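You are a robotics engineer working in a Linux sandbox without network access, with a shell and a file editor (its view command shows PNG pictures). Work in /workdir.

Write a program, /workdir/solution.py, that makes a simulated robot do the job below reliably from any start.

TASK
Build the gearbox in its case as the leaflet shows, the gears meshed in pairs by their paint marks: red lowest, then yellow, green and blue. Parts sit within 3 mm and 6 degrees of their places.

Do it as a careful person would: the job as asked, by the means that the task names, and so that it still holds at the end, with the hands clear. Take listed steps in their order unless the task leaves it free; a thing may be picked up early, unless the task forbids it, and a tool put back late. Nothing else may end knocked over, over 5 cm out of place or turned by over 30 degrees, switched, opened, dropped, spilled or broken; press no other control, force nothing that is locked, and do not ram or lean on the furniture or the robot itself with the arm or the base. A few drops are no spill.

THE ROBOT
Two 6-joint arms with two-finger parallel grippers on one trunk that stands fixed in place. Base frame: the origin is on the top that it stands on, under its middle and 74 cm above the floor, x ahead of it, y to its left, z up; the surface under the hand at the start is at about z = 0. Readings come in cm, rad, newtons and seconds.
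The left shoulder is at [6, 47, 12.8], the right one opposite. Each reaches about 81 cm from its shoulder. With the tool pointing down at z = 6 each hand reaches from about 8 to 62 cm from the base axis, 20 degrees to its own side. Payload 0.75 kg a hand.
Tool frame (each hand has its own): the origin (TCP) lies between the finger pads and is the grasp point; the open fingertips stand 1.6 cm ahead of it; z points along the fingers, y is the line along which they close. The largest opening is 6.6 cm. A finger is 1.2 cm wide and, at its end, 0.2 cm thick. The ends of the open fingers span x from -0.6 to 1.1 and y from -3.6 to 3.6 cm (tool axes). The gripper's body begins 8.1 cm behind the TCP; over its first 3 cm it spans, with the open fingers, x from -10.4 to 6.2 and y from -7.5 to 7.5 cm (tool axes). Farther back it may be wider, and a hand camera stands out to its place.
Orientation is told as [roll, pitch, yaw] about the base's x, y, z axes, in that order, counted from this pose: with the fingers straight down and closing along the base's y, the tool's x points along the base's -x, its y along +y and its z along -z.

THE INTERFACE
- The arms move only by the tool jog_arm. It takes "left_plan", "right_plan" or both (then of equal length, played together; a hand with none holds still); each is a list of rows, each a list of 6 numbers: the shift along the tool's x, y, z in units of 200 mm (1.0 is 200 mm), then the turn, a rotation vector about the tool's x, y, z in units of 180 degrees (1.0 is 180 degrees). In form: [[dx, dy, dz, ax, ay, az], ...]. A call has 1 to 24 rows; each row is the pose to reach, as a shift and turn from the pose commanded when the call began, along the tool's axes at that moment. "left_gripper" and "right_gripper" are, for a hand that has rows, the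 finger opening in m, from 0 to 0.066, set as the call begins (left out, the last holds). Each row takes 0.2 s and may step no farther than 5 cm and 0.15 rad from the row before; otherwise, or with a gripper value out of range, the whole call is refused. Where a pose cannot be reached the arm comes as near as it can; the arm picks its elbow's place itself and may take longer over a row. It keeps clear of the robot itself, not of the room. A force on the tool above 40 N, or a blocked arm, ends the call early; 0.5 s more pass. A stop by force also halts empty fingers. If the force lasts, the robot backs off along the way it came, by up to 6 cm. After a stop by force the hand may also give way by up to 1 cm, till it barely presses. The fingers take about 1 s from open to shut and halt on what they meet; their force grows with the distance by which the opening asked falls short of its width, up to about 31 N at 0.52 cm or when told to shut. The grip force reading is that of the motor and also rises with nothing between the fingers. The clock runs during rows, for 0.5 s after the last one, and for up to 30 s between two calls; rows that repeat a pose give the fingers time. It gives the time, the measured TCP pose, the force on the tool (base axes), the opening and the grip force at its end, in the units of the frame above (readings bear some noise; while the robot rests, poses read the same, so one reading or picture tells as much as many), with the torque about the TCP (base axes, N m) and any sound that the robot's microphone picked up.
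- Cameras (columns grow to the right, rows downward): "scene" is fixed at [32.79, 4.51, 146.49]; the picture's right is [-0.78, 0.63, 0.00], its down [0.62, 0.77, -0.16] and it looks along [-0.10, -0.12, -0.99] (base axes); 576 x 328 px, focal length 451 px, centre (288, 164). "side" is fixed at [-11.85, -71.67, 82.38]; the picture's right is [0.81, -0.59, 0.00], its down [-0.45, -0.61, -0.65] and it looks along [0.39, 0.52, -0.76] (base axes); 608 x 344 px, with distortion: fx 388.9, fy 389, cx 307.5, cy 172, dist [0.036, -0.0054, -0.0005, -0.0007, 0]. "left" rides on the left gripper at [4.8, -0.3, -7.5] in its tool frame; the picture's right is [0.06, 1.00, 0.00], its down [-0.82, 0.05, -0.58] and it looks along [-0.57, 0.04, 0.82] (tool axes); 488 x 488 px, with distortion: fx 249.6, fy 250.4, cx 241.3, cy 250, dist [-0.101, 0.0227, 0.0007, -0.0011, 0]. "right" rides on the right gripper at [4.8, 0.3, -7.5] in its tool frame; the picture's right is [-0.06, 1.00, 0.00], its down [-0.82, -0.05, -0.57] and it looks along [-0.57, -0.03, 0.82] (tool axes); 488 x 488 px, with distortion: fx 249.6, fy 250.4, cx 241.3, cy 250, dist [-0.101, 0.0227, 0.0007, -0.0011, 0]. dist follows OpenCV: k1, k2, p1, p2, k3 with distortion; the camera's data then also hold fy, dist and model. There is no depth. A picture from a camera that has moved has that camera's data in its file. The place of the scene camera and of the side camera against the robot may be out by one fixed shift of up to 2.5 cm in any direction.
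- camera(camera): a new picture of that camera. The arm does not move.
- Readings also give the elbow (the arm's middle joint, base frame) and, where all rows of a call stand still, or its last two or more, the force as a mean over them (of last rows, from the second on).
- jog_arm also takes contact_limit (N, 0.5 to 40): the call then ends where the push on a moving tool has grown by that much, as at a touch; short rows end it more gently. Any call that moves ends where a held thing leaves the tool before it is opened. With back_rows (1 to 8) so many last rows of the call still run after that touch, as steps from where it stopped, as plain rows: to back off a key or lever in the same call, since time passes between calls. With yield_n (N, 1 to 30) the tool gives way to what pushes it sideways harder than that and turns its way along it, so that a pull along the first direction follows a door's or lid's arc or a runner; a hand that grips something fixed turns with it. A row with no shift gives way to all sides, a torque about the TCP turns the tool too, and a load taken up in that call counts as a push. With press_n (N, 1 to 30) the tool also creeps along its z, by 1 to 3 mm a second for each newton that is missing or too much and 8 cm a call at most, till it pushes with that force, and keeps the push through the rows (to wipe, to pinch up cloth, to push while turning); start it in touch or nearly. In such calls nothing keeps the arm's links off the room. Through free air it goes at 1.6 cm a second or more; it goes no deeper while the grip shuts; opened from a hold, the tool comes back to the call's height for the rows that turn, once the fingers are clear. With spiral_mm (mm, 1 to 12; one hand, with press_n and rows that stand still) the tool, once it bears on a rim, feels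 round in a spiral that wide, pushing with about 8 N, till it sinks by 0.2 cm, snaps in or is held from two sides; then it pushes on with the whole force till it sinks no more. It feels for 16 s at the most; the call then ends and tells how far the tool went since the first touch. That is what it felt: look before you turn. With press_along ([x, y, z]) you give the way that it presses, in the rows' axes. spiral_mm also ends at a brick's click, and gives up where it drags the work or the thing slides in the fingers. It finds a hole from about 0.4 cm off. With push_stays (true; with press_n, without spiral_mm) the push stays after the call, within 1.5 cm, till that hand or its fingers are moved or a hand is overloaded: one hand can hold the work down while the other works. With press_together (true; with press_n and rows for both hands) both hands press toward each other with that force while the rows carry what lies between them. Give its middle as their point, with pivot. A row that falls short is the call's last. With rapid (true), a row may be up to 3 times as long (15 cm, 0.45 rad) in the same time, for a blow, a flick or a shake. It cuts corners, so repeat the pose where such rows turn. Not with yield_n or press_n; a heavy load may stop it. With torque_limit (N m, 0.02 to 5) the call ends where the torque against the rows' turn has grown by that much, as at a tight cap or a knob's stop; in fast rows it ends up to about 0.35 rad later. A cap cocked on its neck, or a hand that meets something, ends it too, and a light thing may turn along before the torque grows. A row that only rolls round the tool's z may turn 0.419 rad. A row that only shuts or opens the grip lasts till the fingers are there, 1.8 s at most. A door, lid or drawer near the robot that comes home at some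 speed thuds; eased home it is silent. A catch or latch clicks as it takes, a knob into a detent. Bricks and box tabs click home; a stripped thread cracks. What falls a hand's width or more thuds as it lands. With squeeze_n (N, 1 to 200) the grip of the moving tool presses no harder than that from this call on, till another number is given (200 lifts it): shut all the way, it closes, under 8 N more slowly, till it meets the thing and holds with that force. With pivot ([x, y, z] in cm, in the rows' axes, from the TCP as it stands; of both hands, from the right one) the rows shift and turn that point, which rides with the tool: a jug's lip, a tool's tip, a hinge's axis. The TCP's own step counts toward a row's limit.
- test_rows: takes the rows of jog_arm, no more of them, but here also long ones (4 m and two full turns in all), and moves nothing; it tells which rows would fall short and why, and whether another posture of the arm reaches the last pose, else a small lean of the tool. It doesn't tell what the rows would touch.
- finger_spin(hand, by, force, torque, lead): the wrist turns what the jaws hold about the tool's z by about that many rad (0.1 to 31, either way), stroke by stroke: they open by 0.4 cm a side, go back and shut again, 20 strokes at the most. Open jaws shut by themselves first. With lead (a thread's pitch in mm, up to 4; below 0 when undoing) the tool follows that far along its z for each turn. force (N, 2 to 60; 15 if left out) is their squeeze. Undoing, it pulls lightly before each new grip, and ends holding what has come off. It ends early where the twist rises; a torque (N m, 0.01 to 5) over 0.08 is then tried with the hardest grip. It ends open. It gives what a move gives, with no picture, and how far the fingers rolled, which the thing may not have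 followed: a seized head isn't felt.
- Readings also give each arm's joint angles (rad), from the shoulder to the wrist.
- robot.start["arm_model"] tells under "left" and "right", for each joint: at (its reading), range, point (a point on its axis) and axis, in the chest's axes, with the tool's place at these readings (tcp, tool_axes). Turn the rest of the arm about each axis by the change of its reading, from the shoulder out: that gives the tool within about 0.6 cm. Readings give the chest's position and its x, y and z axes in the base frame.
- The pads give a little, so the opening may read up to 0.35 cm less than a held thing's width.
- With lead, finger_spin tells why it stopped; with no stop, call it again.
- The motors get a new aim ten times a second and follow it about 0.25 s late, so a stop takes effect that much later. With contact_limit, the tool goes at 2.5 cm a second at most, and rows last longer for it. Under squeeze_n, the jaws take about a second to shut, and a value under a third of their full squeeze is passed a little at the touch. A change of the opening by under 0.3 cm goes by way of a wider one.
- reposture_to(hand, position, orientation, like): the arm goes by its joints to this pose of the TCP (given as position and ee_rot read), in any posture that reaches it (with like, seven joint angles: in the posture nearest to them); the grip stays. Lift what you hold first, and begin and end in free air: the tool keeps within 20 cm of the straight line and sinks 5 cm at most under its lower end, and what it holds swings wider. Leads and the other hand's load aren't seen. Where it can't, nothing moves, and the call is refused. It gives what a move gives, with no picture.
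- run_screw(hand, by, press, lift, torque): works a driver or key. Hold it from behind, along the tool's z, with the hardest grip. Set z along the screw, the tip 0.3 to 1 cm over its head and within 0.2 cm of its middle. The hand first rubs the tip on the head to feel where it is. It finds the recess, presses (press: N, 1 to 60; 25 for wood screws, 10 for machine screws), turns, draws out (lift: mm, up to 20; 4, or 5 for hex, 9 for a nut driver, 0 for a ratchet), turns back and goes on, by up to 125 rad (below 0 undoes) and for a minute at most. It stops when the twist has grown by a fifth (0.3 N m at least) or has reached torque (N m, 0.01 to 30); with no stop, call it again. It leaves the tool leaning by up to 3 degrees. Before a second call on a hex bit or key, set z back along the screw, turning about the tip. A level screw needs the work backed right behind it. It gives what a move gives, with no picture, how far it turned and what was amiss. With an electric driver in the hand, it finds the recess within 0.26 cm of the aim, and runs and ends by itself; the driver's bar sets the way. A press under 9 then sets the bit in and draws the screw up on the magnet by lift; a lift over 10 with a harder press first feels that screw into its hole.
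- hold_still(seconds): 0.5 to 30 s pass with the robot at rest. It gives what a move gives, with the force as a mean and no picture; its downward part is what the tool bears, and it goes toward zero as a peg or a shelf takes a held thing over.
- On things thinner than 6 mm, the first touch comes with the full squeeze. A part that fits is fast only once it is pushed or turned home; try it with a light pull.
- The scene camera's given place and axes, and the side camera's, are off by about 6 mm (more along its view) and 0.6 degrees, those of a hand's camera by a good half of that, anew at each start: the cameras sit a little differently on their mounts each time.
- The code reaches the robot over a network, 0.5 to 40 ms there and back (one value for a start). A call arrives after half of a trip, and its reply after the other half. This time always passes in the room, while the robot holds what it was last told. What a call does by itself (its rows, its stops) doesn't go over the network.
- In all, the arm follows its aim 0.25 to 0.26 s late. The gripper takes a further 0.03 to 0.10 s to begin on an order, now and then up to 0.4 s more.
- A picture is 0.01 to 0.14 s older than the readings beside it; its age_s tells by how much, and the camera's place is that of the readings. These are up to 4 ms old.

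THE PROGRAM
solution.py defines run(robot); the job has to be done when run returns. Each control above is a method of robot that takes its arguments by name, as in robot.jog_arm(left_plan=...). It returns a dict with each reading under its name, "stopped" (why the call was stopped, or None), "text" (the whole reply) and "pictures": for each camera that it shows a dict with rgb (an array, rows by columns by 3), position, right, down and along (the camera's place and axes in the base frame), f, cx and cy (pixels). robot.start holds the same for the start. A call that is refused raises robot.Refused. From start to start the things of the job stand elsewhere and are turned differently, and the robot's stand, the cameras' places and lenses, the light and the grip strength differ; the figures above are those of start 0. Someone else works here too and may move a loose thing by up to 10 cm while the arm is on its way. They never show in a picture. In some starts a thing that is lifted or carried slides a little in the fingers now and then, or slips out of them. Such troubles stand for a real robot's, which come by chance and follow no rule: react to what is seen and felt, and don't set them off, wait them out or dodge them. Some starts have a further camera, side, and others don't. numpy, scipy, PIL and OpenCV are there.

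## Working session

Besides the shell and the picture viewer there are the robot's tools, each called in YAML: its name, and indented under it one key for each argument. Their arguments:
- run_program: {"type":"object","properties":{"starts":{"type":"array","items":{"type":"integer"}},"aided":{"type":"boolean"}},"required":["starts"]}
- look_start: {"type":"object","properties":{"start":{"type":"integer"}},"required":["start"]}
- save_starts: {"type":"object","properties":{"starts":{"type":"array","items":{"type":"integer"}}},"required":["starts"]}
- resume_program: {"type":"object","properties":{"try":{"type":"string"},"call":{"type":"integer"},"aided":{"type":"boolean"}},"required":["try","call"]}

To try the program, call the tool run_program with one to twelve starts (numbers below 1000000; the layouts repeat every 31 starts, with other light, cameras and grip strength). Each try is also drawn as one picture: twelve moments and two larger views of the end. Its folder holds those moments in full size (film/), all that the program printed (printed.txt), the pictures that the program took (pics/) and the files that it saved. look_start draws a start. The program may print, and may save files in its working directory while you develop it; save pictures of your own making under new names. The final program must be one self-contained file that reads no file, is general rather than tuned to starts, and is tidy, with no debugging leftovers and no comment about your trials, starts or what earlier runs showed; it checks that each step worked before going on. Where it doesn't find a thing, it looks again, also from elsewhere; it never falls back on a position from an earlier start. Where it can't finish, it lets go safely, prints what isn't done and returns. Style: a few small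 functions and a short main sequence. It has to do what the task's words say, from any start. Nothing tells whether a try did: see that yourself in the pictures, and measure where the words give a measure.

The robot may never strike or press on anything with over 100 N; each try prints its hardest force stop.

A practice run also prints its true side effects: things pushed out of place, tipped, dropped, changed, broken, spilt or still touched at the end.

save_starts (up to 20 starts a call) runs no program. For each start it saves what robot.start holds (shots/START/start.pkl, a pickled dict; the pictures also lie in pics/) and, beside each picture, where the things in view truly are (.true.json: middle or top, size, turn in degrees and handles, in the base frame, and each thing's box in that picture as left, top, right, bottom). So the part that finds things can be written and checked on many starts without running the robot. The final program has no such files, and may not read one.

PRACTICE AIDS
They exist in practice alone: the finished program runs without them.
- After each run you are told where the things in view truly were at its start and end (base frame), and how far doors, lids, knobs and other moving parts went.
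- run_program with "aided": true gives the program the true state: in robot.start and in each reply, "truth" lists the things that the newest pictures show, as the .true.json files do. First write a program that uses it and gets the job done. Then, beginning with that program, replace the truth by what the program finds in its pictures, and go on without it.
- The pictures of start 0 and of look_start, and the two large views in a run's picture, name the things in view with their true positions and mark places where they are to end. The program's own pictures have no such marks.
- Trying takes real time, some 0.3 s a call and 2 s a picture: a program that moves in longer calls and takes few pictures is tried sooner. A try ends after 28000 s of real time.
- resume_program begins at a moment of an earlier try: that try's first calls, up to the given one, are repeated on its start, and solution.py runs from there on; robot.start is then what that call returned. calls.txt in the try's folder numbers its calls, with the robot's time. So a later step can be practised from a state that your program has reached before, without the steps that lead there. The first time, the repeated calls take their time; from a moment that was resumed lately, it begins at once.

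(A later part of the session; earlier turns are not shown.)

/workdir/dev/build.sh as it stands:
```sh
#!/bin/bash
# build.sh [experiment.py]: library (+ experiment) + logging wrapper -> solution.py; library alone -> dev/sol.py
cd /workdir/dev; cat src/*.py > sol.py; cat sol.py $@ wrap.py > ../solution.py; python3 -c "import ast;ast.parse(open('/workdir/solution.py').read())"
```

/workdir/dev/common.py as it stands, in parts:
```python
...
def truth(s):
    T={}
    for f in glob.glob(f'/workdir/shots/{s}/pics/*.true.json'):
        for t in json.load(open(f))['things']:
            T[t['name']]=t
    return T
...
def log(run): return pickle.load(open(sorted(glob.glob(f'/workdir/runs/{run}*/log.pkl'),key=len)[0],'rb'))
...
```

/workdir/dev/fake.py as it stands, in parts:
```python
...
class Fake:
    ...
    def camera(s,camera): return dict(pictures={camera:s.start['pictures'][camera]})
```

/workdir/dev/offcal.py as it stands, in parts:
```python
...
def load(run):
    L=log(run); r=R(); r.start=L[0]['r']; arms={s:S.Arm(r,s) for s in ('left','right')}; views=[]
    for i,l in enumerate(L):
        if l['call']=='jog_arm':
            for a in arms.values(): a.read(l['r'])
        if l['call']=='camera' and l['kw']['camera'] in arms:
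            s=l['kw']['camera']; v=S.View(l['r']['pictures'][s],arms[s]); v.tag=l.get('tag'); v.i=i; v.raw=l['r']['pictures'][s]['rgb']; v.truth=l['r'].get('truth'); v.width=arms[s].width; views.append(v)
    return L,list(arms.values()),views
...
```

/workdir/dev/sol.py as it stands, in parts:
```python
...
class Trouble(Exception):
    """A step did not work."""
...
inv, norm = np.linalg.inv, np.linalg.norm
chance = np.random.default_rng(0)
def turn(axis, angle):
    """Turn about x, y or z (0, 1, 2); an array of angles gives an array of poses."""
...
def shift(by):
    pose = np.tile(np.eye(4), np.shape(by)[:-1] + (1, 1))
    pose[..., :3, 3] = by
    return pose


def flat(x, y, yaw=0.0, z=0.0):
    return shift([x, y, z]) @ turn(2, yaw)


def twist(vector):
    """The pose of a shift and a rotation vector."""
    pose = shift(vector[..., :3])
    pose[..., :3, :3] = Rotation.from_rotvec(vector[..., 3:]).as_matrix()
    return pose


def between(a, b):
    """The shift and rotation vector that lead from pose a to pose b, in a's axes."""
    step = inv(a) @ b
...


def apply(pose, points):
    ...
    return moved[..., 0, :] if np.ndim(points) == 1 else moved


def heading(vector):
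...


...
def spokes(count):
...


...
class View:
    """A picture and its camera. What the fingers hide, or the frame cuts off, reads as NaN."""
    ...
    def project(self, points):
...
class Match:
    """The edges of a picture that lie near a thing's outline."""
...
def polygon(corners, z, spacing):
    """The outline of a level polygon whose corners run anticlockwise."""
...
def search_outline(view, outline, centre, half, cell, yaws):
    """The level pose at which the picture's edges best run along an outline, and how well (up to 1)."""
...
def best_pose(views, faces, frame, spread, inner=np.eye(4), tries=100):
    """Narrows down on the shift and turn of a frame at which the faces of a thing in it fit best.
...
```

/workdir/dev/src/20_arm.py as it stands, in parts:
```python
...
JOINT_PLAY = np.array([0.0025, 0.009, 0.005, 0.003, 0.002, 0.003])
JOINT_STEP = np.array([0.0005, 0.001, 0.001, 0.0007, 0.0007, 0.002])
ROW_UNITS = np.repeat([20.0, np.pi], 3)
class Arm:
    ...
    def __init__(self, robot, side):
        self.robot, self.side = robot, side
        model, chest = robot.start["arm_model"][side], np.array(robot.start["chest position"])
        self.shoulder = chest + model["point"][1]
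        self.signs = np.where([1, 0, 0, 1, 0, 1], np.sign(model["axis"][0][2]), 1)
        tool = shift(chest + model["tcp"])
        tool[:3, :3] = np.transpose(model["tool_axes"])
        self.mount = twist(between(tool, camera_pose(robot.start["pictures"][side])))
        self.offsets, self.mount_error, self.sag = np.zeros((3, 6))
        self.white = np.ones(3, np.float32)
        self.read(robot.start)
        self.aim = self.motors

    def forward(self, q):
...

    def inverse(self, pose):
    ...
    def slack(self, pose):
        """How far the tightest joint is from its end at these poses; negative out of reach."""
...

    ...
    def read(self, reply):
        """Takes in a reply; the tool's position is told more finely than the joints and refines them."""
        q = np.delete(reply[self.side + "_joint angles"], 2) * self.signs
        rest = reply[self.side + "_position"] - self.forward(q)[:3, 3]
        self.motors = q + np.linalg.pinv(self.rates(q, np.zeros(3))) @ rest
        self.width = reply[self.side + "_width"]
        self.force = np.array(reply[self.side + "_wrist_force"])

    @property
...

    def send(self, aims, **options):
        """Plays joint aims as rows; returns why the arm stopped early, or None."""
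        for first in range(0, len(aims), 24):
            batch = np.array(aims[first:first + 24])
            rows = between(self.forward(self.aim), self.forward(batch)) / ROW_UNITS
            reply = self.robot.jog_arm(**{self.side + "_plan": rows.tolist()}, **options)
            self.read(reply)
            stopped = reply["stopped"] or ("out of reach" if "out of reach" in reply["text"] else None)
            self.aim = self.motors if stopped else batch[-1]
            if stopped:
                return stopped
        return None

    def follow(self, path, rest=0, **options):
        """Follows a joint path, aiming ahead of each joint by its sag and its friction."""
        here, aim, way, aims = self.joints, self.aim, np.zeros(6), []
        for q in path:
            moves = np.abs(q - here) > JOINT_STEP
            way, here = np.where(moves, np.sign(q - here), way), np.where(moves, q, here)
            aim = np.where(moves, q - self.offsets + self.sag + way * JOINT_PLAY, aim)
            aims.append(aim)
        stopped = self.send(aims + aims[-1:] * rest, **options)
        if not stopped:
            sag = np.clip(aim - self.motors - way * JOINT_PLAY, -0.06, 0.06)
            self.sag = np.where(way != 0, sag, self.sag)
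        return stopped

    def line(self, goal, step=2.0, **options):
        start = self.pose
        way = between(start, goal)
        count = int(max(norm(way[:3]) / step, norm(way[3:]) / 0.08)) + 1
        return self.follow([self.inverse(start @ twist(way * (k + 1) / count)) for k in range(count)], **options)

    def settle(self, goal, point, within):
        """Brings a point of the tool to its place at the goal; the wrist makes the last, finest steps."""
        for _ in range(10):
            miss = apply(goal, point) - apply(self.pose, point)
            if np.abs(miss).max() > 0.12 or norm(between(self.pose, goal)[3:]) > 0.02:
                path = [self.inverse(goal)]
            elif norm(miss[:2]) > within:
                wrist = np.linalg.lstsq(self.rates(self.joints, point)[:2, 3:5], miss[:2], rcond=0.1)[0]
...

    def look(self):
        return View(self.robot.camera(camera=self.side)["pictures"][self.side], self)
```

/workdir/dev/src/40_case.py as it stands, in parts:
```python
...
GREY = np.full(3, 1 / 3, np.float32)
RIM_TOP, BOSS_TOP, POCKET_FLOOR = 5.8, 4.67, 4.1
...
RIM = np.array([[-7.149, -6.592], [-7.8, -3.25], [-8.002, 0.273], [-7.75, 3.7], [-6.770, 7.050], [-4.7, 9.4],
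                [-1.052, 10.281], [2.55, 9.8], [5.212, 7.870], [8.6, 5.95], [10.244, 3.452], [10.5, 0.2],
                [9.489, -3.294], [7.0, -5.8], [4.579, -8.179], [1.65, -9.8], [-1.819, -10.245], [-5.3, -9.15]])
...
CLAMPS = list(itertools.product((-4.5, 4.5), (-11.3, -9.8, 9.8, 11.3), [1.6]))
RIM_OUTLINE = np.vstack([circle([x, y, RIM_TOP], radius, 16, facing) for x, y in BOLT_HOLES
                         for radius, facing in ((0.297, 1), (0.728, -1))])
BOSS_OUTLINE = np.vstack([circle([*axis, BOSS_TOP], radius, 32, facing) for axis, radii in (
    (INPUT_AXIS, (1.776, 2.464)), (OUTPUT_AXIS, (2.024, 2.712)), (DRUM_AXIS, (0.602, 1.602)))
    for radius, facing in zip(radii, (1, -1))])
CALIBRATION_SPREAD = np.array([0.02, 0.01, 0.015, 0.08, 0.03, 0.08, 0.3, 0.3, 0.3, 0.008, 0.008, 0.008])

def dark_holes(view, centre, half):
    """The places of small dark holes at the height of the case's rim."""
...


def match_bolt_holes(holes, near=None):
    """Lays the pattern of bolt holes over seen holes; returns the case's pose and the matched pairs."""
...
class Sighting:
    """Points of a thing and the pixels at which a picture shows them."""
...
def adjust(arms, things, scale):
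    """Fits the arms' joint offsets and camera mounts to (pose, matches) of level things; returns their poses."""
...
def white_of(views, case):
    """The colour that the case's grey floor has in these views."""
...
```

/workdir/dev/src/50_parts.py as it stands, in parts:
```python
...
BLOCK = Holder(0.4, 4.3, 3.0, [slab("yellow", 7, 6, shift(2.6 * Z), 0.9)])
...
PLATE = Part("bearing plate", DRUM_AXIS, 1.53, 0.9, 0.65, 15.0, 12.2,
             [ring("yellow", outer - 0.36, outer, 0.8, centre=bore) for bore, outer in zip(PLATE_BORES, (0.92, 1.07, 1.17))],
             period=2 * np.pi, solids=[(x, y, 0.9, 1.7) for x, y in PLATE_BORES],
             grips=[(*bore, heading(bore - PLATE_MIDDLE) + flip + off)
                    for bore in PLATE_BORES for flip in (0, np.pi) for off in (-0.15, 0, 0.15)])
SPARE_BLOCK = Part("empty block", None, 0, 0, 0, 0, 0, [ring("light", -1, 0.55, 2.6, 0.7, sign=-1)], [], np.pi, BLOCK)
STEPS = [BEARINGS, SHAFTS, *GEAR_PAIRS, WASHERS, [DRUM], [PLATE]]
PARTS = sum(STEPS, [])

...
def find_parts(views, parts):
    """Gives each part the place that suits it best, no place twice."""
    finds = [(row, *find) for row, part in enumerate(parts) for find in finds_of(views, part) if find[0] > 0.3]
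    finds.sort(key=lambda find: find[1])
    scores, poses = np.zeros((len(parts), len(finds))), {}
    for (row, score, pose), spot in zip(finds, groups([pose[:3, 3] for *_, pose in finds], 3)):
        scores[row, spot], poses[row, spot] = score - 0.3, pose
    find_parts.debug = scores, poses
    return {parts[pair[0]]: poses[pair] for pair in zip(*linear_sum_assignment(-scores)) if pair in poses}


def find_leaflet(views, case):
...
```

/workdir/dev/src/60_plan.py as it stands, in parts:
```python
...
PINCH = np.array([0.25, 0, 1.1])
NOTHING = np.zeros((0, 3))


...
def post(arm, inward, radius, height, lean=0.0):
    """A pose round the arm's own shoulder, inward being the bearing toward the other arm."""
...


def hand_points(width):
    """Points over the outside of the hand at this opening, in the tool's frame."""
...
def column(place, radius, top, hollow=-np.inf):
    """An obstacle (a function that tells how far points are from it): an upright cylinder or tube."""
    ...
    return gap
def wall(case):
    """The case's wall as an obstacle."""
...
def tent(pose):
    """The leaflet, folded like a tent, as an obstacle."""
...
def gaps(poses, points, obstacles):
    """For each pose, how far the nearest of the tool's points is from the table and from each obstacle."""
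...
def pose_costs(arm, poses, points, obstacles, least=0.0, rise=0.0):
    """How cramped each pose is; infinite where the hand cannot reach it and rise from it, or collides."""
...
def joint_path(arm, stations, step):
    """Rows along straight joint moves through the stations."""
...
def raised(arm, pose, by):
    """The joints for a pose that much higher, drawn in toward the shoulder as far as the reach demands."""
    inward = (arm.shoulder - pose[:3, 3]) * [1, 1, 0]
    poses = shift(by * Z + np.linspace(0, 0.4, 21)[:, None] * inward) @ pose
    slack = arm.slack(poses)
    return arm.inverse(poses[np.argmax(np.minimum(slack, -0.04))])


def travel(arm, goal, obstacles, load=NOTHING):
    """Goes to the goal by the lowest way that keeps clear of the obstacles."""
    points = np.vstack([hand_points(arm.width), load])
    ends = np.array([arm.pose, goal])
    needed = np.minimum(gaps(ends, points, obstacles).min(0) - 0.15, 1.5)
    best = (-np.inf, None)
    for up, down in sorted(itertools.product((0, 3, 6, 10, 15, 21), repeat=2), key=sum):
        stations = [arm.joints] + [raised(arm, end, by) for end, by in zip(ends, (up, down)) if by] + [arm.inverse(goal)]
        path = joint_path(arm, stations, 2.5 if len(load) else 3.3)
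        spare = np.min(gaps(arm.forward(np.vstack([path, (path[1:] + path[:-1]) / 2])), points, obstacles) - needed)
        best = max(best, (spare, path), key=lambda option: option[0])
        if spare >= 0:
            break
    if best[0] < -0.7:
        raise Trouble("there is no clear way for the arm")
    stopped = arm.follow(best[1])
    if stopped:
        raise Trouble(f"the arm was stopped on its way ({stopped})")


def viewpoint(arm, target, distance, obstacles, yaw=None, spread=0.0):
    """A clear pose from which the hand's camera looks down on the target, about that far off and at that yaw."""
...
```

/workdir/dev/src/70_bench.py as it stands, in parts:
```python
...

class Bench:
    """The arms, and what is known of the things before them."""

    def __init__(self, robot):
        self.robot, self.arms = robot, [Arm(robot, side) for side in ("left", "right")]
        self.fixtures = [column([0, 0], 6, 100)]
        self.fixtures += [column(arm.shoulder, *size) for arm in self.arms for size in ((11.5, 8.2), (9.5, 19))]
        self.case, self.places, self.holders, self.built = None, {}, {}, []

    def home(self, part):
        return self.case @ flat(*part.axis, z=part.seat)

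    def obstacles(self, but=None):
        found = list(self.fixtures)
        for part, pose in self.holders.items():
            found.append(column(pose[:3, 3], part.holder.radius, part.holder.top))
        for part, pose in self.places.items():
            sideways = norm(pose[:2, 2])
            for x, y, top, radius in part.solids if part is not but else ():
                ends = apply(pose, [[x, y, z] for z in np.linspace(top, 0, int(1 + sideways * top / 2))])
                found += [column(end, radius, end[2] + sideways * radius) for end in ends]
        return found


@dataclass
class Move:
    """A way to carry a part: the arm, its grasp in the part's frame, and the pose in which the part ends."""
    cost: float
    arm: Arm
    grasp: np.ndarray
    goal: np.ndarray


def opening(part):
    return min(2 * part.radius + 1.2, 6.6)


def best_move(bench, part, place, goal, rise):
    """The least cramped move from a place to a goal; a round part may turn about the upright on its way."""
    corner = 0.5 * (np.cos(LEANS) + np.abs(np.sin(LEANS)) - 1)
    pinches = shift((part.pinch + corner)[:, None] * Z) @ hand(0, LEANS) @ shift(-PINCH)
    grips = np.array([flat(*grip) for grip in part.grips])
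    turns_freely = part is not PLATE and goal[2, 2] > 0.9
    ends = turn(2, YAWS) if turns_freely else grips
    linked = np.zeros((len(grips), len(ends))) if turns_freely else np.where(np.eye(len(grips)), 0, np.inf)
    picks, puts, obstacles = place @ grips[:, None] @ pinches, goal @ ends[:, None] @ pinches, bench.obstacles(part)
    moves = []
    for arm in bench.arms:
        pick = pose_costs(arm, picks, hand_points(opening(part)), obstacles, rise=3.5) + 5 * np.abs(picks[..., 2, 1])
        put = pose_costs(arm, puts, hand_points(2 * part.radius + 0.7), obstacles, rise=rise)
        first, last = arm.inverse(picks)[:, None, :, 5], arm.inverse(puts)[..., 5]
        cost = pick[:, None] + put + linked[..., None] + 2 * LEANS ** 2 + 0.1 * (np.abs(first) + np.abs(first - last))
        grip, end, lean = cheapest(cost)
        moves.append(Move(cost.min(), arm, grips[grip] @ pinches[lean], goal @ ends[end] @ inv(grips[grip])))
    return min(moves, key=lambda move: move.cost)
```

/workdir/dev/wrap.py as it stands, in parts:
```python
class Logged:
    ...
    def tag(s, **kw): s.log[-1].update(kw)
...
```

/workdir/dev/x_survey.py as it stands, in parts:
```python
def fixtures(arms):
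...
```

```bash
cd /workdir/dev; python3 - <<'E'
s=open('src/20_arm.py').read()
a,b=s.index("    def send("),s.index("    def look(")
s=s[:a]+'''    def send(self, aims, **options):
        """Plays joint aims as rows."""
        for first in range(0, len(aims), 24):
            batch = np.array(aims[first:first + 24])
            rows = between(self.forward(self.aim), self.forward(batch)) / ROW_UNITS
            try:
                reply = self.robot.jog_arm(**{self.side + "_plan": rows.tolist()}, **options)
            except self.robot.Refused as refusal:
                raise Trouble(f"a move was refused ({refusal})") from refusal
            self.read(reply)
            stopped = reply["stopped"] or ("out of reach" if "out of reach" in reply["text"] else None)
            self.aim = self.motors if stopped else batch[-1]
            if stopped:
                raise Trouble(f"the {self.side} arm was stopped ({stopped})")

    def follow(self, path):
        """Follows a joint path through free air, aiming ahead of each joint by its sag and its friction."""
        here, aim, way, aims = self.joints, self.aim, np.zeros(6), []
        for q in path:
            moves = np.abs(q - here) > JOINT_STEP
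            way, here = np.where(moves, np.sign(q - here), way), np.where(moves, q, here)
            aim = np.where(moves, q - self.offsets + self.sag + way * JOINT_PLAY, aim)
            aims.append(aim)
        self.send(aims)
        self.sag = np.where(way != 0, np.clip(aim - self.motors - way * JOINT_PLAY, -0.04, 0.04), self.sag)

    def line(self, goal, step=1.5):
        start = self.pose
        way = between(start, goal)
        count = int(max(norm(way[:3]) / step, norm(way[3:]) / 0.06)) + 1
        self.follow([self.inverse(start @ twist(way * (k + 1) / count)) for k in range(count)])

    def approach(self, goal, point, within):
        """Comes down onto the goal, each joint the same way every time, till a point of the tool is in place."""
        self.line(shift(0.9 * Z) @ goal)
        q, above = self.inverse(goal), self.inverse(shift(0.9 * Z) @ goal)
        back = above - np.where(q > above - 1e-4, 0.007, -0.007)
        for _ in range(4):
            self.follow([back, back, (back + q) / 2, q])
            if norm((apply(self.pose, point) - apply(goal, point)) / within) < 1:
                return

    def grip(self, width):
        self.send([self.aim], **{self.side + "_gripper": float(np.clip(width / 100, 0, 0.066))})

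'''+s[b:]
s=s.replace("        self.force = np.array(reply[self.side + \"_wrist_force\"])\n","")
s=s.replace("        self.white = np.ones(3, np.float32)\n","        self.white = np.ones(3, np.float32)\n        self.part = self.held = None\n")
open('src/20_arm.py','w').write(s)

s=open('src/60_plan.py').read()
s=s.replace("NOTHING = np.zeros((0, 3))\n","")
s=s.replace("def travel(arm, goal, obstacles, load=NOTHING):","def travel(arm, goal, obstacles):")
s=s.replace("    points = np.vstack([hand_points(arm.width), load])\n","    points = np.vstack([hand_points(arm.width)] + ([apply(arm.held, arm.part.points())] if arm.part else []))\n")
s=s.replace("2.5 if len(load) else 3.3","2.5 if arm.part else 3.3")
s=s.replace('''    stopped = arm.follow(best[1])
    if stopped:
        raise Trouble(f"the arm was stopped on its way ({stopped})")
''','''    arm.follow(best[1])
''')
s=s.replace('"""The joints for a pose that much higher','"""A pose that much higher').replace("    slack = arm.slack(poses)\n    return arm.inverse(poses[np.argmax(np.minimum(slack, -0.04))])","    return poses[np.argmax(np.minimum(arm.slack(poses), -0.04))]")
s=s.replace("stations = [arm.joints] + [raised(arm, end, by) for end, by in zip(ends, (up, down)) if by] + [arm.inverse(goal)]\n        path = joint_path(arm, stations,","stations = [arm.pose] + [raised(arm, end, by) for end, by in zip(ends, (up, down)) if by] + [goal]\n        path = joint_path(arm, arm.inverse(np.array(stations)),")
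open('src/60_plan.py','w').write(s)

s=open('src/70_bench.py').read()
s=s.replace("        found = list(self.fixtures)\n","        found = self.fixtures + ([] if self.places else [UNKNOWN_THINGS])\n")
s=s.replace("class Bench:","""UNKNOWN_THINGS = column([0, 0], 200, 15)
CALIBRATION_VIEWS = ((0, 27), (0.9, 20), (1.8, 24), (2.7, 19), (0.2, 17), (-0.9, 24), (-1.8, 19), (-2.7, 22))
SURVEY_POSTS = np.array([(bearing, 21, 29, 0) for bearing in (-0.3, 0.3, 0.9, 1.5)]
                        + [(bearing, 37, 30, 0) for bearing in (1.35, 1.0, 0.65, 0.3, -0.05)]
                        + [(bearing, 49, 30, -0.22) for bearing in (0, 0.3, 0.55, 0.8, 1.1)])


class Bench:""")
s=s.replace('''        return found

''','''        return found

    def park(self, arm):
        rest = post(arm, 0.1, 26, 24)
        if norm((arm.pose - rest)[:3, 3]) > 3:
            travel(arm, rest, self.obstacles())

    def go(self, arm, goal):
        """Takes an arm to a pose, once the other is out of its way."""
        self.park(self.arms[arm is self.arms[0]])
        travel(arm, goal, self.obstacles())


def calibrate(bench):
    """Finds the case and, by looking at it from many sides, where the hands and their cameras truly are."""
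    for arm in bench.arms:
        bench.park(arm)
    scene = View(bench.robot.camera(camera="scene")["pictures"]["scene"])
    rough = search_outline(scene, polygon(RIM, RIM_TOP, 0.3), [35, 0], 40, 0.3, np.arange(-np.pi, np.pi, 0.08))[1]
    case, sightings = None, []
    for arm in sorted(bench.arms, key=lambda arm: norm(arm.shoulder - rough[:3, 3])):
        for roll, distance in CALIBRATION_VIEWS:
            middle = apply(rough if case is None else case, [1, 0, RIM_TOP])
            bench.go(arm, viewpoint(arm, middle, distance, bench.obstacles(), heading(middle - arm.shoulder) + roll, spread=2))
            view = arm.look()
            pose, points, holes = match_bolt_holes(dark_holes(view, middle, 18), case)
            if len(points) >= (7 if case is None else 5):
                sightings.append(Sighting(view, points, view.project(holes)))
                case, = adjust(bench.arms, [(pose if case is None else case, sightings)], 5)
    views = [sighting.view for sighting in sightings]
    if min(sum(view.arm is arm for view in views) for arm in bench.arms) < 4:
        raise Trouble("the case was not found")
    for reach in (3, 1.5):
        case, = adjust(bench.arms, [(case, [Match(view, case, CASE_OUTLINE, reach, GREY, 8) for view in views])], 0.4)
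    for arm in bench.arms:
        arm.white = white_of([view for view in views if view.arm is arm], case)
    bench.case = case
    bench.fixtures += [wall(case)] + [column(clamp, 1.3, clamp[2]) for clamp in apply(case, CLAMPS)]


def look_around(bench):
    """Pictures of the whole table, each time from somewhat different places."""
    views = []
    for arm in bench.arms:
        arm.grip(6.6)
        for place in SURVEY_POSTS + chance.uniform(-1, 1, 4) * [0.08, 1, 0, 0]:
            bench.go(arm, post(arm, *place))
            views.append(arm.look())
    return views


def take_stock(bench, views):
    """Notes where the parts lie that are not built in yet."""
    loose = find_parts(views, [part for part in PARTS + [SPARE_BLOCK] if part not in bench.built])
    bench.places = {**loose, **{part: bench.home(part) for part in bench.built}}
    bench.holders.update({part: pose for part, pose in loose.items() if part.holder})

''',1)
s+='''
def free_spots(bench, part, count):
    """Some poses on the table, within both arms' reach, where the part has room."""
    spots = shift(chance.uniform([12, -25, 0], [42, 25, 0], (400, 3))) @ turn(2, chance.uniform(-np.pi, np.pi, 400))
    room = gaps(spots, part.points(), bench.obstacles(part) + [column(bench.case[:3, 3], 10, 9)])[:, 1:].min(1)
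    return spots[np.argsort(-np.minimum(room, 4))[:count]]


def plan(bench, part):
    """The move that takes a part home, or else to a place from where it can be taken home; and whether it goes home."""
    place, home, rise = bench.places[part], bench.home(part), part.entry - part.seat + 1.3
    direct = best_move(bench, part, place, home, rise)
    options = [(direct.cost, direct)]
    for spot in free_spots(bench, part, 30) if direct.cost > 7 and not part.holder else ():
        relay = best_move(bench, part, place, spot, 3.5)
        options.append((4 + relay.cost + best_move(bench, part, spot, home, rise).cost, relay))
    cost, move = min(options, key=lambda option: option[0])
    if np.isinf(cost):
        raise Trouble("no hand can take it to its place")
    return move, move is direct

'''
open('src/70_bench.py','w').write(s)
s=open('src/40_case.py').read()
s=s.replace("CALIBRATION_SPREAD =","CASE_OUTLINE = np.vstack([RIM_OUTLINE, BOSS_OUTLINE])\nCALIBRATION_SPREAD =")
open('src/40_case.py','w').write(s)
E
cat > src/80_work.py <<'E'

# ---------------------------------------------------------------- handling

SEEN = 0.42
FEELING_OFFSETS = np.vstack([np.zeros(3), 0.3 * spokes(6)])


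def locate(view, part, pose, reach, more_faces=()):
    """Corrects a part's pose within the level plane; returns its likeness too."""
    frame = shift(pose[:3, 3])
    spread = [reach, reach, 0, 0, 0, 0.12 if part is PLATE else 0]
    return best_pose([view], [*part.faces, *more_faces], frame, spread, inv(frame) @ pose)


def check_hold(arm):
    """Measures how the part lies in the fingers now, as it may have slid."""
    part = arm.part
    if abs(arm.width + 0.08 - 2 * part.radius) > 0.4:
        raise Trouble("it is not in the fingers")
    view = arm.look()
    steady, pose = locate(view, part, view.tool @ arm.held, 0.4)
    slid, other = best_pose([view], part.faces, view.tool @ shift(PINCH), [1, 0.1, 1, 0, 0.3, 0],
                            shift(-PINCH) @ inv(view.tool) @ pose, tries=300)
    if max(steady, slid) < SEEN:
        raise Trouble("it is not to be seen in the fingers")
    arm.held = inv(view.tool) @ (other if slid > steady + 0.1 else pose)


def close_on(bench, arm, part):
    arm.grip(0)
    arm.part, arm.held = part, inv(arm.pose) @ bench.places.pop(part)
    check_hold(arm)


def pick(bench, part, move):
    arm, place = move.arm, bench.places[part]
    bench.go(arm, raised(arm, place @ move.grasp, 5))
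    arm.grip(opening(part))
    likeness, place = locate(arm.look(), part, place, 1.2, part.holder.faces[:1] if part.holder is BLOCK else ())
    if likeness < SEEN:
        raise Trouble("it is no longer where it was")
    bench.places[part] = place
    arm.line(shift(3.5 * Z) @ place @ move.grasp)
    arm.approach(place @ move.grasp, PINCH, [0.15, 0.15, 0.1 if part.height < 1.2 else 0.2])
    close_on(bench, arm, part)
    arm.line(shift(3.5 * Z) @ arm.pose, 0.9)


def sink(arm, floor, patience):
    """Lowers the held part, jiggling and twisting it where it catches; returns the height its foot got to."""
    start, base = (arm.pose @ arm.held)[:3, 3], arm.forward(arm.aim + arm.offsets)
    height, aimed, jiggles = start[2], start[2], 0
    while height > floor + 0.2:
        jiggles = jiggles + 1 if height - aimed > 0.5 else 0
        if jiggles > (patience if height < start[2] - 0.8 else min(patience, 1)):
            break
        target = height - 0.9 if jiggles else max(aimed - 1.2, floor - 0.4)
        share = np.linspace(0, 1, 17 if jiggles else 5)[1:]
        stir = 0.25 * jiggles * np.sin(np.pi * share) * np.exp(4j * np.pi * share)
        swing = (0.02 if arm.part is PLATE else 0.1) * jiggles * np.sin(2 * np.pi * share)
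        places = np.c_[start[0] + stir.real, start[1] + stir.imag, aimed + (target - aimed) * share]
        arm.send(arm.inverse(shift(places) @ turn(2, swing) @ shift(-start) @ base) - arm.offsets)
        height, aimed = (arm.pose @ arm.held)[2, 3], target
    arm.send([arm.motors + arm.sag])
    return height


def let_go(bench, arm):
    bench.places[arm.part] = arm.pose @ arm.held
    arm.part = None
    arm.grip(arm.width + 0.8)


def set_down(bench, arm, goal):
    bench.go(arm, raised(arm, goal @ inv(arm.held), 3.5))
    arm.line(shift(0.8 * Z) @ goal @ inv(arm.held))
    sink(arm, goal[2, 3] - 0.2, 0)
    let_go(bench, arm)
    arm.line(shift(3.5 * Z) @ arm.pose)


def fit(bench, part, move):
    """Feels the held part onto its shaft or into its pocket, lets go and sees that it is home."""
    arm, hover = move.arm, shift((part.entry - part.seat + 0.3) * Z) @ move.goal
    bench.go(arm, raised(arm, hover @ inv(arm.held), 2.5))
    for offset in FEELING_OFFSETS:
        check_hold(arm)
        arm.approach(shift(offset) @ hover @ inv(arm.held), arm.held[:3, 3], [0.08, 0.08, 0.25])
        home = sink(arm, part.seat, 3) < part.seat + 0.4
        if home:
            let_go(bench, arm)
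            likeness, seen = locate(arm.look(), part, move.goal, 0.6)
            home = likeness > SEEN and norm((seen - move.goal)[:3, 3]) < 0.45
            if not home:
                close_on(bench, arm, part)
        arm.line(shift((part.entry + 1.2 - (arm.pose @ arm.held)[2, 3]) * Z) @ arm.pose)
        if home:
            bench.places[part] = move.goal
            bench.built.append(part)
            return
    raise Trouble("it does not go home")


def empty_hands(bench):
    """Puts down whatever a hand still holds."""
    for arm in bench.arms:
        if arm.part and arm.width < 0.5:
            arm.part = None
        if arm.part:
            spots = free_spots(bench, arm.part, 200)
            costs = pose_costs(arm, spots @ inv(arm.held), hand_points(6.6), bench.obstacles(), least=-0.3, rise=3.5)
            set_down(bench, arm, spots[costs.argmin()])


def install(bench, part):
    for _ in range(5):
        try:
            if part not in bench.places:
                take_stock(bench, look_around(bench))
            if part not in bench.places:
                raise Trouble("it is nowhere to be seen")
            move, goes_home = plan(bench, part)
            pick(bench, part, move)
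            if goes_home:
                return fit(bench, part, move)
            set_down(bench, move.arm, move.goal)
        except Trouble as trouble:
            print(f"The {part.name}: {trouble}.")
            empty_hands(bench)
            bench.places.pop(part, None)
    raise Trouble(f"the {part.name} could not be fitted")


def run(robot):
    bench = Bench(robot)
    try:
        calibrate(bench)
        views = look_around(bench)
        bench.fixtures.append(tent(find_leaflet(views, bench.case)[1]))
        take_stock(bench, views)
        for part in PARTS:
            install(bench, part)
        print("The gearbox is built.")
    except Trouble as trouble:
        print(f"Stopped, as {trouble}. Not built in:", ", ".join(part.name for part in PARTS if part not in bench.built))
    for arm in bench.arms:
        bench.park(arm)
E
sed -i 's/^PARTS = sum(STEPS, \[\])/PARTS = [part for number, step in enumerate(STEPS) for part in (step[::-1] if number % 2 else step)]/' src/50_parts.py
cat > spy.py <<'E'


# ---- development logging (wrappers only)
def _ab(n): return ''.join(w[0] for w in n.replace('marked ', '').split())
_S = dict(bench=None, part=None, stage='')
def _say(*a): print(f"[{ROBOT.n} {getattr(ROBOT, 'last', {}).get('clock', 0):.0f}s]", *a)
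def _true(part=None):
    t = ROBOT.truth((part or _S['part']).name)
    return f"T{t['centre']} tilt {t['tilt']} z{t['foot_top_z']}" if t else ''
def _spy(name, after=None, before=None, owner=None, stage=None):
    f = getattr(owner, name) if owner else globals()[name]
    def g(*a, **k):
        old = _S['stage']; _S['stage'] = stage or old
        if before: before(*a, **k)
        try: r = f(*a, **k)
        finally: _S['stage'] = old
        if after: after(r, *a, **k)
        return r
    setattr(owner, name, g) if owner else globals().__setitem__(name, g)
def _state():
    b = _S['bench']
    return dict(case=b.case, arms=[dict(offsets=a.offsets.copy(), mount_error=a.mount_error.copy(), white=a.white, sag=a.sag.copy(), aim=a.aim.copy(), held=a.held) for a in b.arms],
                places={p.name: q for p, q in b.places.items()}, holders={p.name: q for p, q in b.holders.items()}, built=[p.name for p in b.built], leaflet=_S.get('leaflet'))
def _install(b, p):
    _S.update(part=p, bench=b); ROBOT.tag(begin=p.name, state=_state()); _say('=====', p.name, _true())
_spy('calibrate', lambda r, b: _say('case', b.case[:2, 3]), lambda b: _S.update(bench=b), stage='case')
_spy('look_around', stage='survey'); _spy('pick', stage='hover'); _spy('close_on', stage='closed'); _spy('fit', stage='fit')
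_spy('find_leaflet', lambda r, *a: (_S.update(leaflet=r[1]), _say('leaflet', round(r[0], 2))))
_spy('look', lambda r, arm: ROBOT.tag(tag=_S['stage'] if arm.part or _S['stage'] != 'fit' else 'after', part=_S['part'] and _S['part'].name, state=_state()), owner=Arm)
_spy('install', lambda r, b, p: _say('DONE', _ab(p.name), _true()), _install)
_spy('take_stock', lambda r, b, *a: _say('stock; off:', [(_ab(p.name), b.places[p][:3, 3] if p in b.places else None) for p in PARTS if p not in b.places or ROBOT.truth(p.name) and norm(b.places[p][:2, 3] - ROBOT.truth(p.name)['centre'][:2]) > (4.5 if p is PLATE else 1.8)]))
_spy('plan', lambda r, *a: _say('plan', r[0].arm.side, 'lean %.1f roll %.1f cost %.1f' % (np.arcsin(r[0].grasp[2, 0]), r[0].arm.inverse(r[0].goal @ r[0].grasp)[5], r[0].cost), 'home' if r[1] else 'RELAY'))
def _bp(r, views, faces, frame, spread, inner=np.eye(4), tries=0):
    if _S['stage'] in ('hover', 'closed', 'fit'): print('      see', _S['stage'], round(r[0], 2), between(frame, r[1] @ inv(inner))[np.array(spread) > 0])
_spy('best_pose', _bp)
_spy('approach', lambda r, arm, goal, point, within: _say('  approach', ROBOT.n - _S['n'] - 1, apply(arm.pose, point) - apply(goal, point), _true()), lambda *a: _S.update(n=ROBOT.n), Arm)
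_spy('grip', lambda r, arm, w: w == 0 and _say('  closed', arm.width, _true()), owner=Arm)
_spy('sink', lambda r, arm, floor, *a: _say('  sink', ''.join('j' if len(l['kw'][arm.side + '_plan']) > 9 else '.' for l in ROBOT.log[_S['n'] - ROBOT.n:-1]), 'above seat %.2f' % (r - floor), _true()), lambda *a: _S.update(n=ROBOT.n))
E
sed -i 's/^    find_parts.debug = scores, poses$//' src/50_parts.py; python3 - <<'E'
s=open('/workdir/dev/src/50_parts.py').read().replace("pose\n\n    return {parts","pose\n    return {parts"); open('/workdir/dev/src/50_parts.py','w').write(s)
E
./build.sh spy.py
cat > dry.py <<'E'
"""Dry run of the handling with ideal arms and perfect sight."""
import sys; sys.path.insert(0,'/workdir')
import fake, pickle, numpy as np, solution as S
for r in sys.argv[1:]:
    n=int(r.split('start')[1]); P,lf=pickle.load(open(f'/tmp/w/found_{r}.pkl','rb')); _,case=pickle.load(open(f'/tmp/w/cal_{r}.pkl','rb'))
    def calibrate(b): S._S['bench']=b; b.case=case; b.fixtures+=[S.wall(case)]
    S.calibrate=calibrate; S.find_leaflet=lambda *a:(1,lf); S.find_parts=lambda v,parts,*a:{p:P[p.name] for p in parts if p.name in P}
    S.best_pose=lambda views,faces,frame,spread,inner=np.eye(4),tries=0:(0.9,frame@inner)
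    class F(fake.Fake):
        def jog_arm(s,**kw):
            for k in ('left_gripper','right_gripper'):
                if kw.get(k)==0: kw[k]=S._S['part'].radius/50
            return dict(super().jog_arm(**kw),stopped=None,text='')
    f=F(n); S.run(f); print(r,round(f.t),S.ROBOT.n,*[l for l in open('out.txt') if l[0] not in '[ ' or 'RELAY' in l][-4:],end='')
E
cd /tmp/w; PYTHONPATH=$PYTHONPATH:/workdir/dev python3 /workdir/dev/dry.py 013_start{0,2,8,12,14,16,20,23,26,29,30} 007_start28
```

```text
013_start0 498 429 The gearbox is built.
013_start2 496 429 The gearbox is built.
013_start8 801 714 The selector drum: there is no clear way for the arm.
 The selector drum: there is no clear way for the arm.
 The selector drum: there is no clear way for the arm.
 Stopped, as the selector drum could not be fitted. Not built in: selector drum, bearing plate
013_start12 492 425 The gearbox is built.
013_start14 513 434 The gearbox is built.
013_start16 613 528 [409 472s] plan right lean -0.0 roll -1.8 cost 0.2 RELAY
 The bearing plate: no hand can take it to its place.
 [487 555s] plan right lean -0.0 roll -1.3 cost 0.2 RELAY
 The gearbox is built.
013_start20 509 432 The gearbox is built.
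013_start23 500 430 The gearbox is built.
013_start26 777 710 The selector drum: there is no clear way for the arm.
 The selector drum: there is no clear way for the arm.
 The selector drum: there is no clear way for the arm.
 Stopped, as the selector drum could not be fitted. Not built in: selector drum, bearing plate
013_start29 489 428 The gearbox is built.
013_start30 254 243 The large ball bearing: there is no clear way for the arm.
 The large ball bearing: there is no clear way for the arm.
 The large ball bearing: there is no clear way for the arm.
 Stopped, as there is no clear way for the arm. Not built in: large ball bearing, output shaft, input shaft, red marked input gear, red marked output gear, yellow marked output gear, yellow marked input gear, green marked input gear, green marked output gear, blue marked output gear, blue marked input gear, small shaft washer, large shaft washer, selector drum, bearing plate
007_start28 482 427 The gearbox is built.
```

```bash
cd /workdir/dev; python3 - <<'E'
s=open('src/60_plan.py').read()
a,b=s.index("    for up, down in sorted"),s.index("        path = joint_path(arm, arm.inverse")
s=s[:a]+'''    rises = sorted(itertools.product((0, 3, 6, 10, 15, 21), repeat=2), key=sum)
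    for detour, rise in itertools.product((0, 0.3, 0.5, 0.7), rises):
        ways = [raised(arm, flat(*chance.normal(0, detour * by, 2)) @ end, by) for end, by in zip(ends, rise) if by]
        stations = [arm.pose, *ways, goal]
'''+s[b:]
s=s.replace("        best = max(best, (spare, path), key=lambda option: option[0])\n        if spare >= 0:","        if spare > best[0] and all(arm.slack(way) > -0.05 for way in ways):\n            best = spare, path\n        if best[0] >= 0:")
open('src/60_plan.py','w').write(s)
s=open('src/80_work.py').read()
s=s.replace("    let_go(bench, arm)\n    arm.line(shift(3.5","    let_go(bench, arm, goal)\n    arm.line(shift(3.5")
s=s.replace("def let_go(bench, arm):\n    bench.places[arm.part] = arm.pose @ arm.held\n    arm.part = None","def let_go(bench, arm, place):\n    bench.places[arm.part] = place\n    arm.part = None")
s=s.replace("            let_go(bench, arm)\n","            let_go(bench, arm, arm.pose @ arm.held)\n")
open('src/80_work.py','w').write(s)
E
./build.sh spy.py; cd /tmp/w; PYTHONPATH=$PYTHONPATH:/workdir/dev python3 /workdir/dev/dry.py 013_start{8,16,26,30} | cut -c1-150
```

```text
013_start8 509 431 The gearbox is built.
013_start16 532 450 [409 473s] plan right lean -0.0 roll -1.3 cost 0.2 RELAY
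 The gearbox is built.
013_start26 509 434 The gearbox is built.
013_start30 514 433 The gearbox is built.
```

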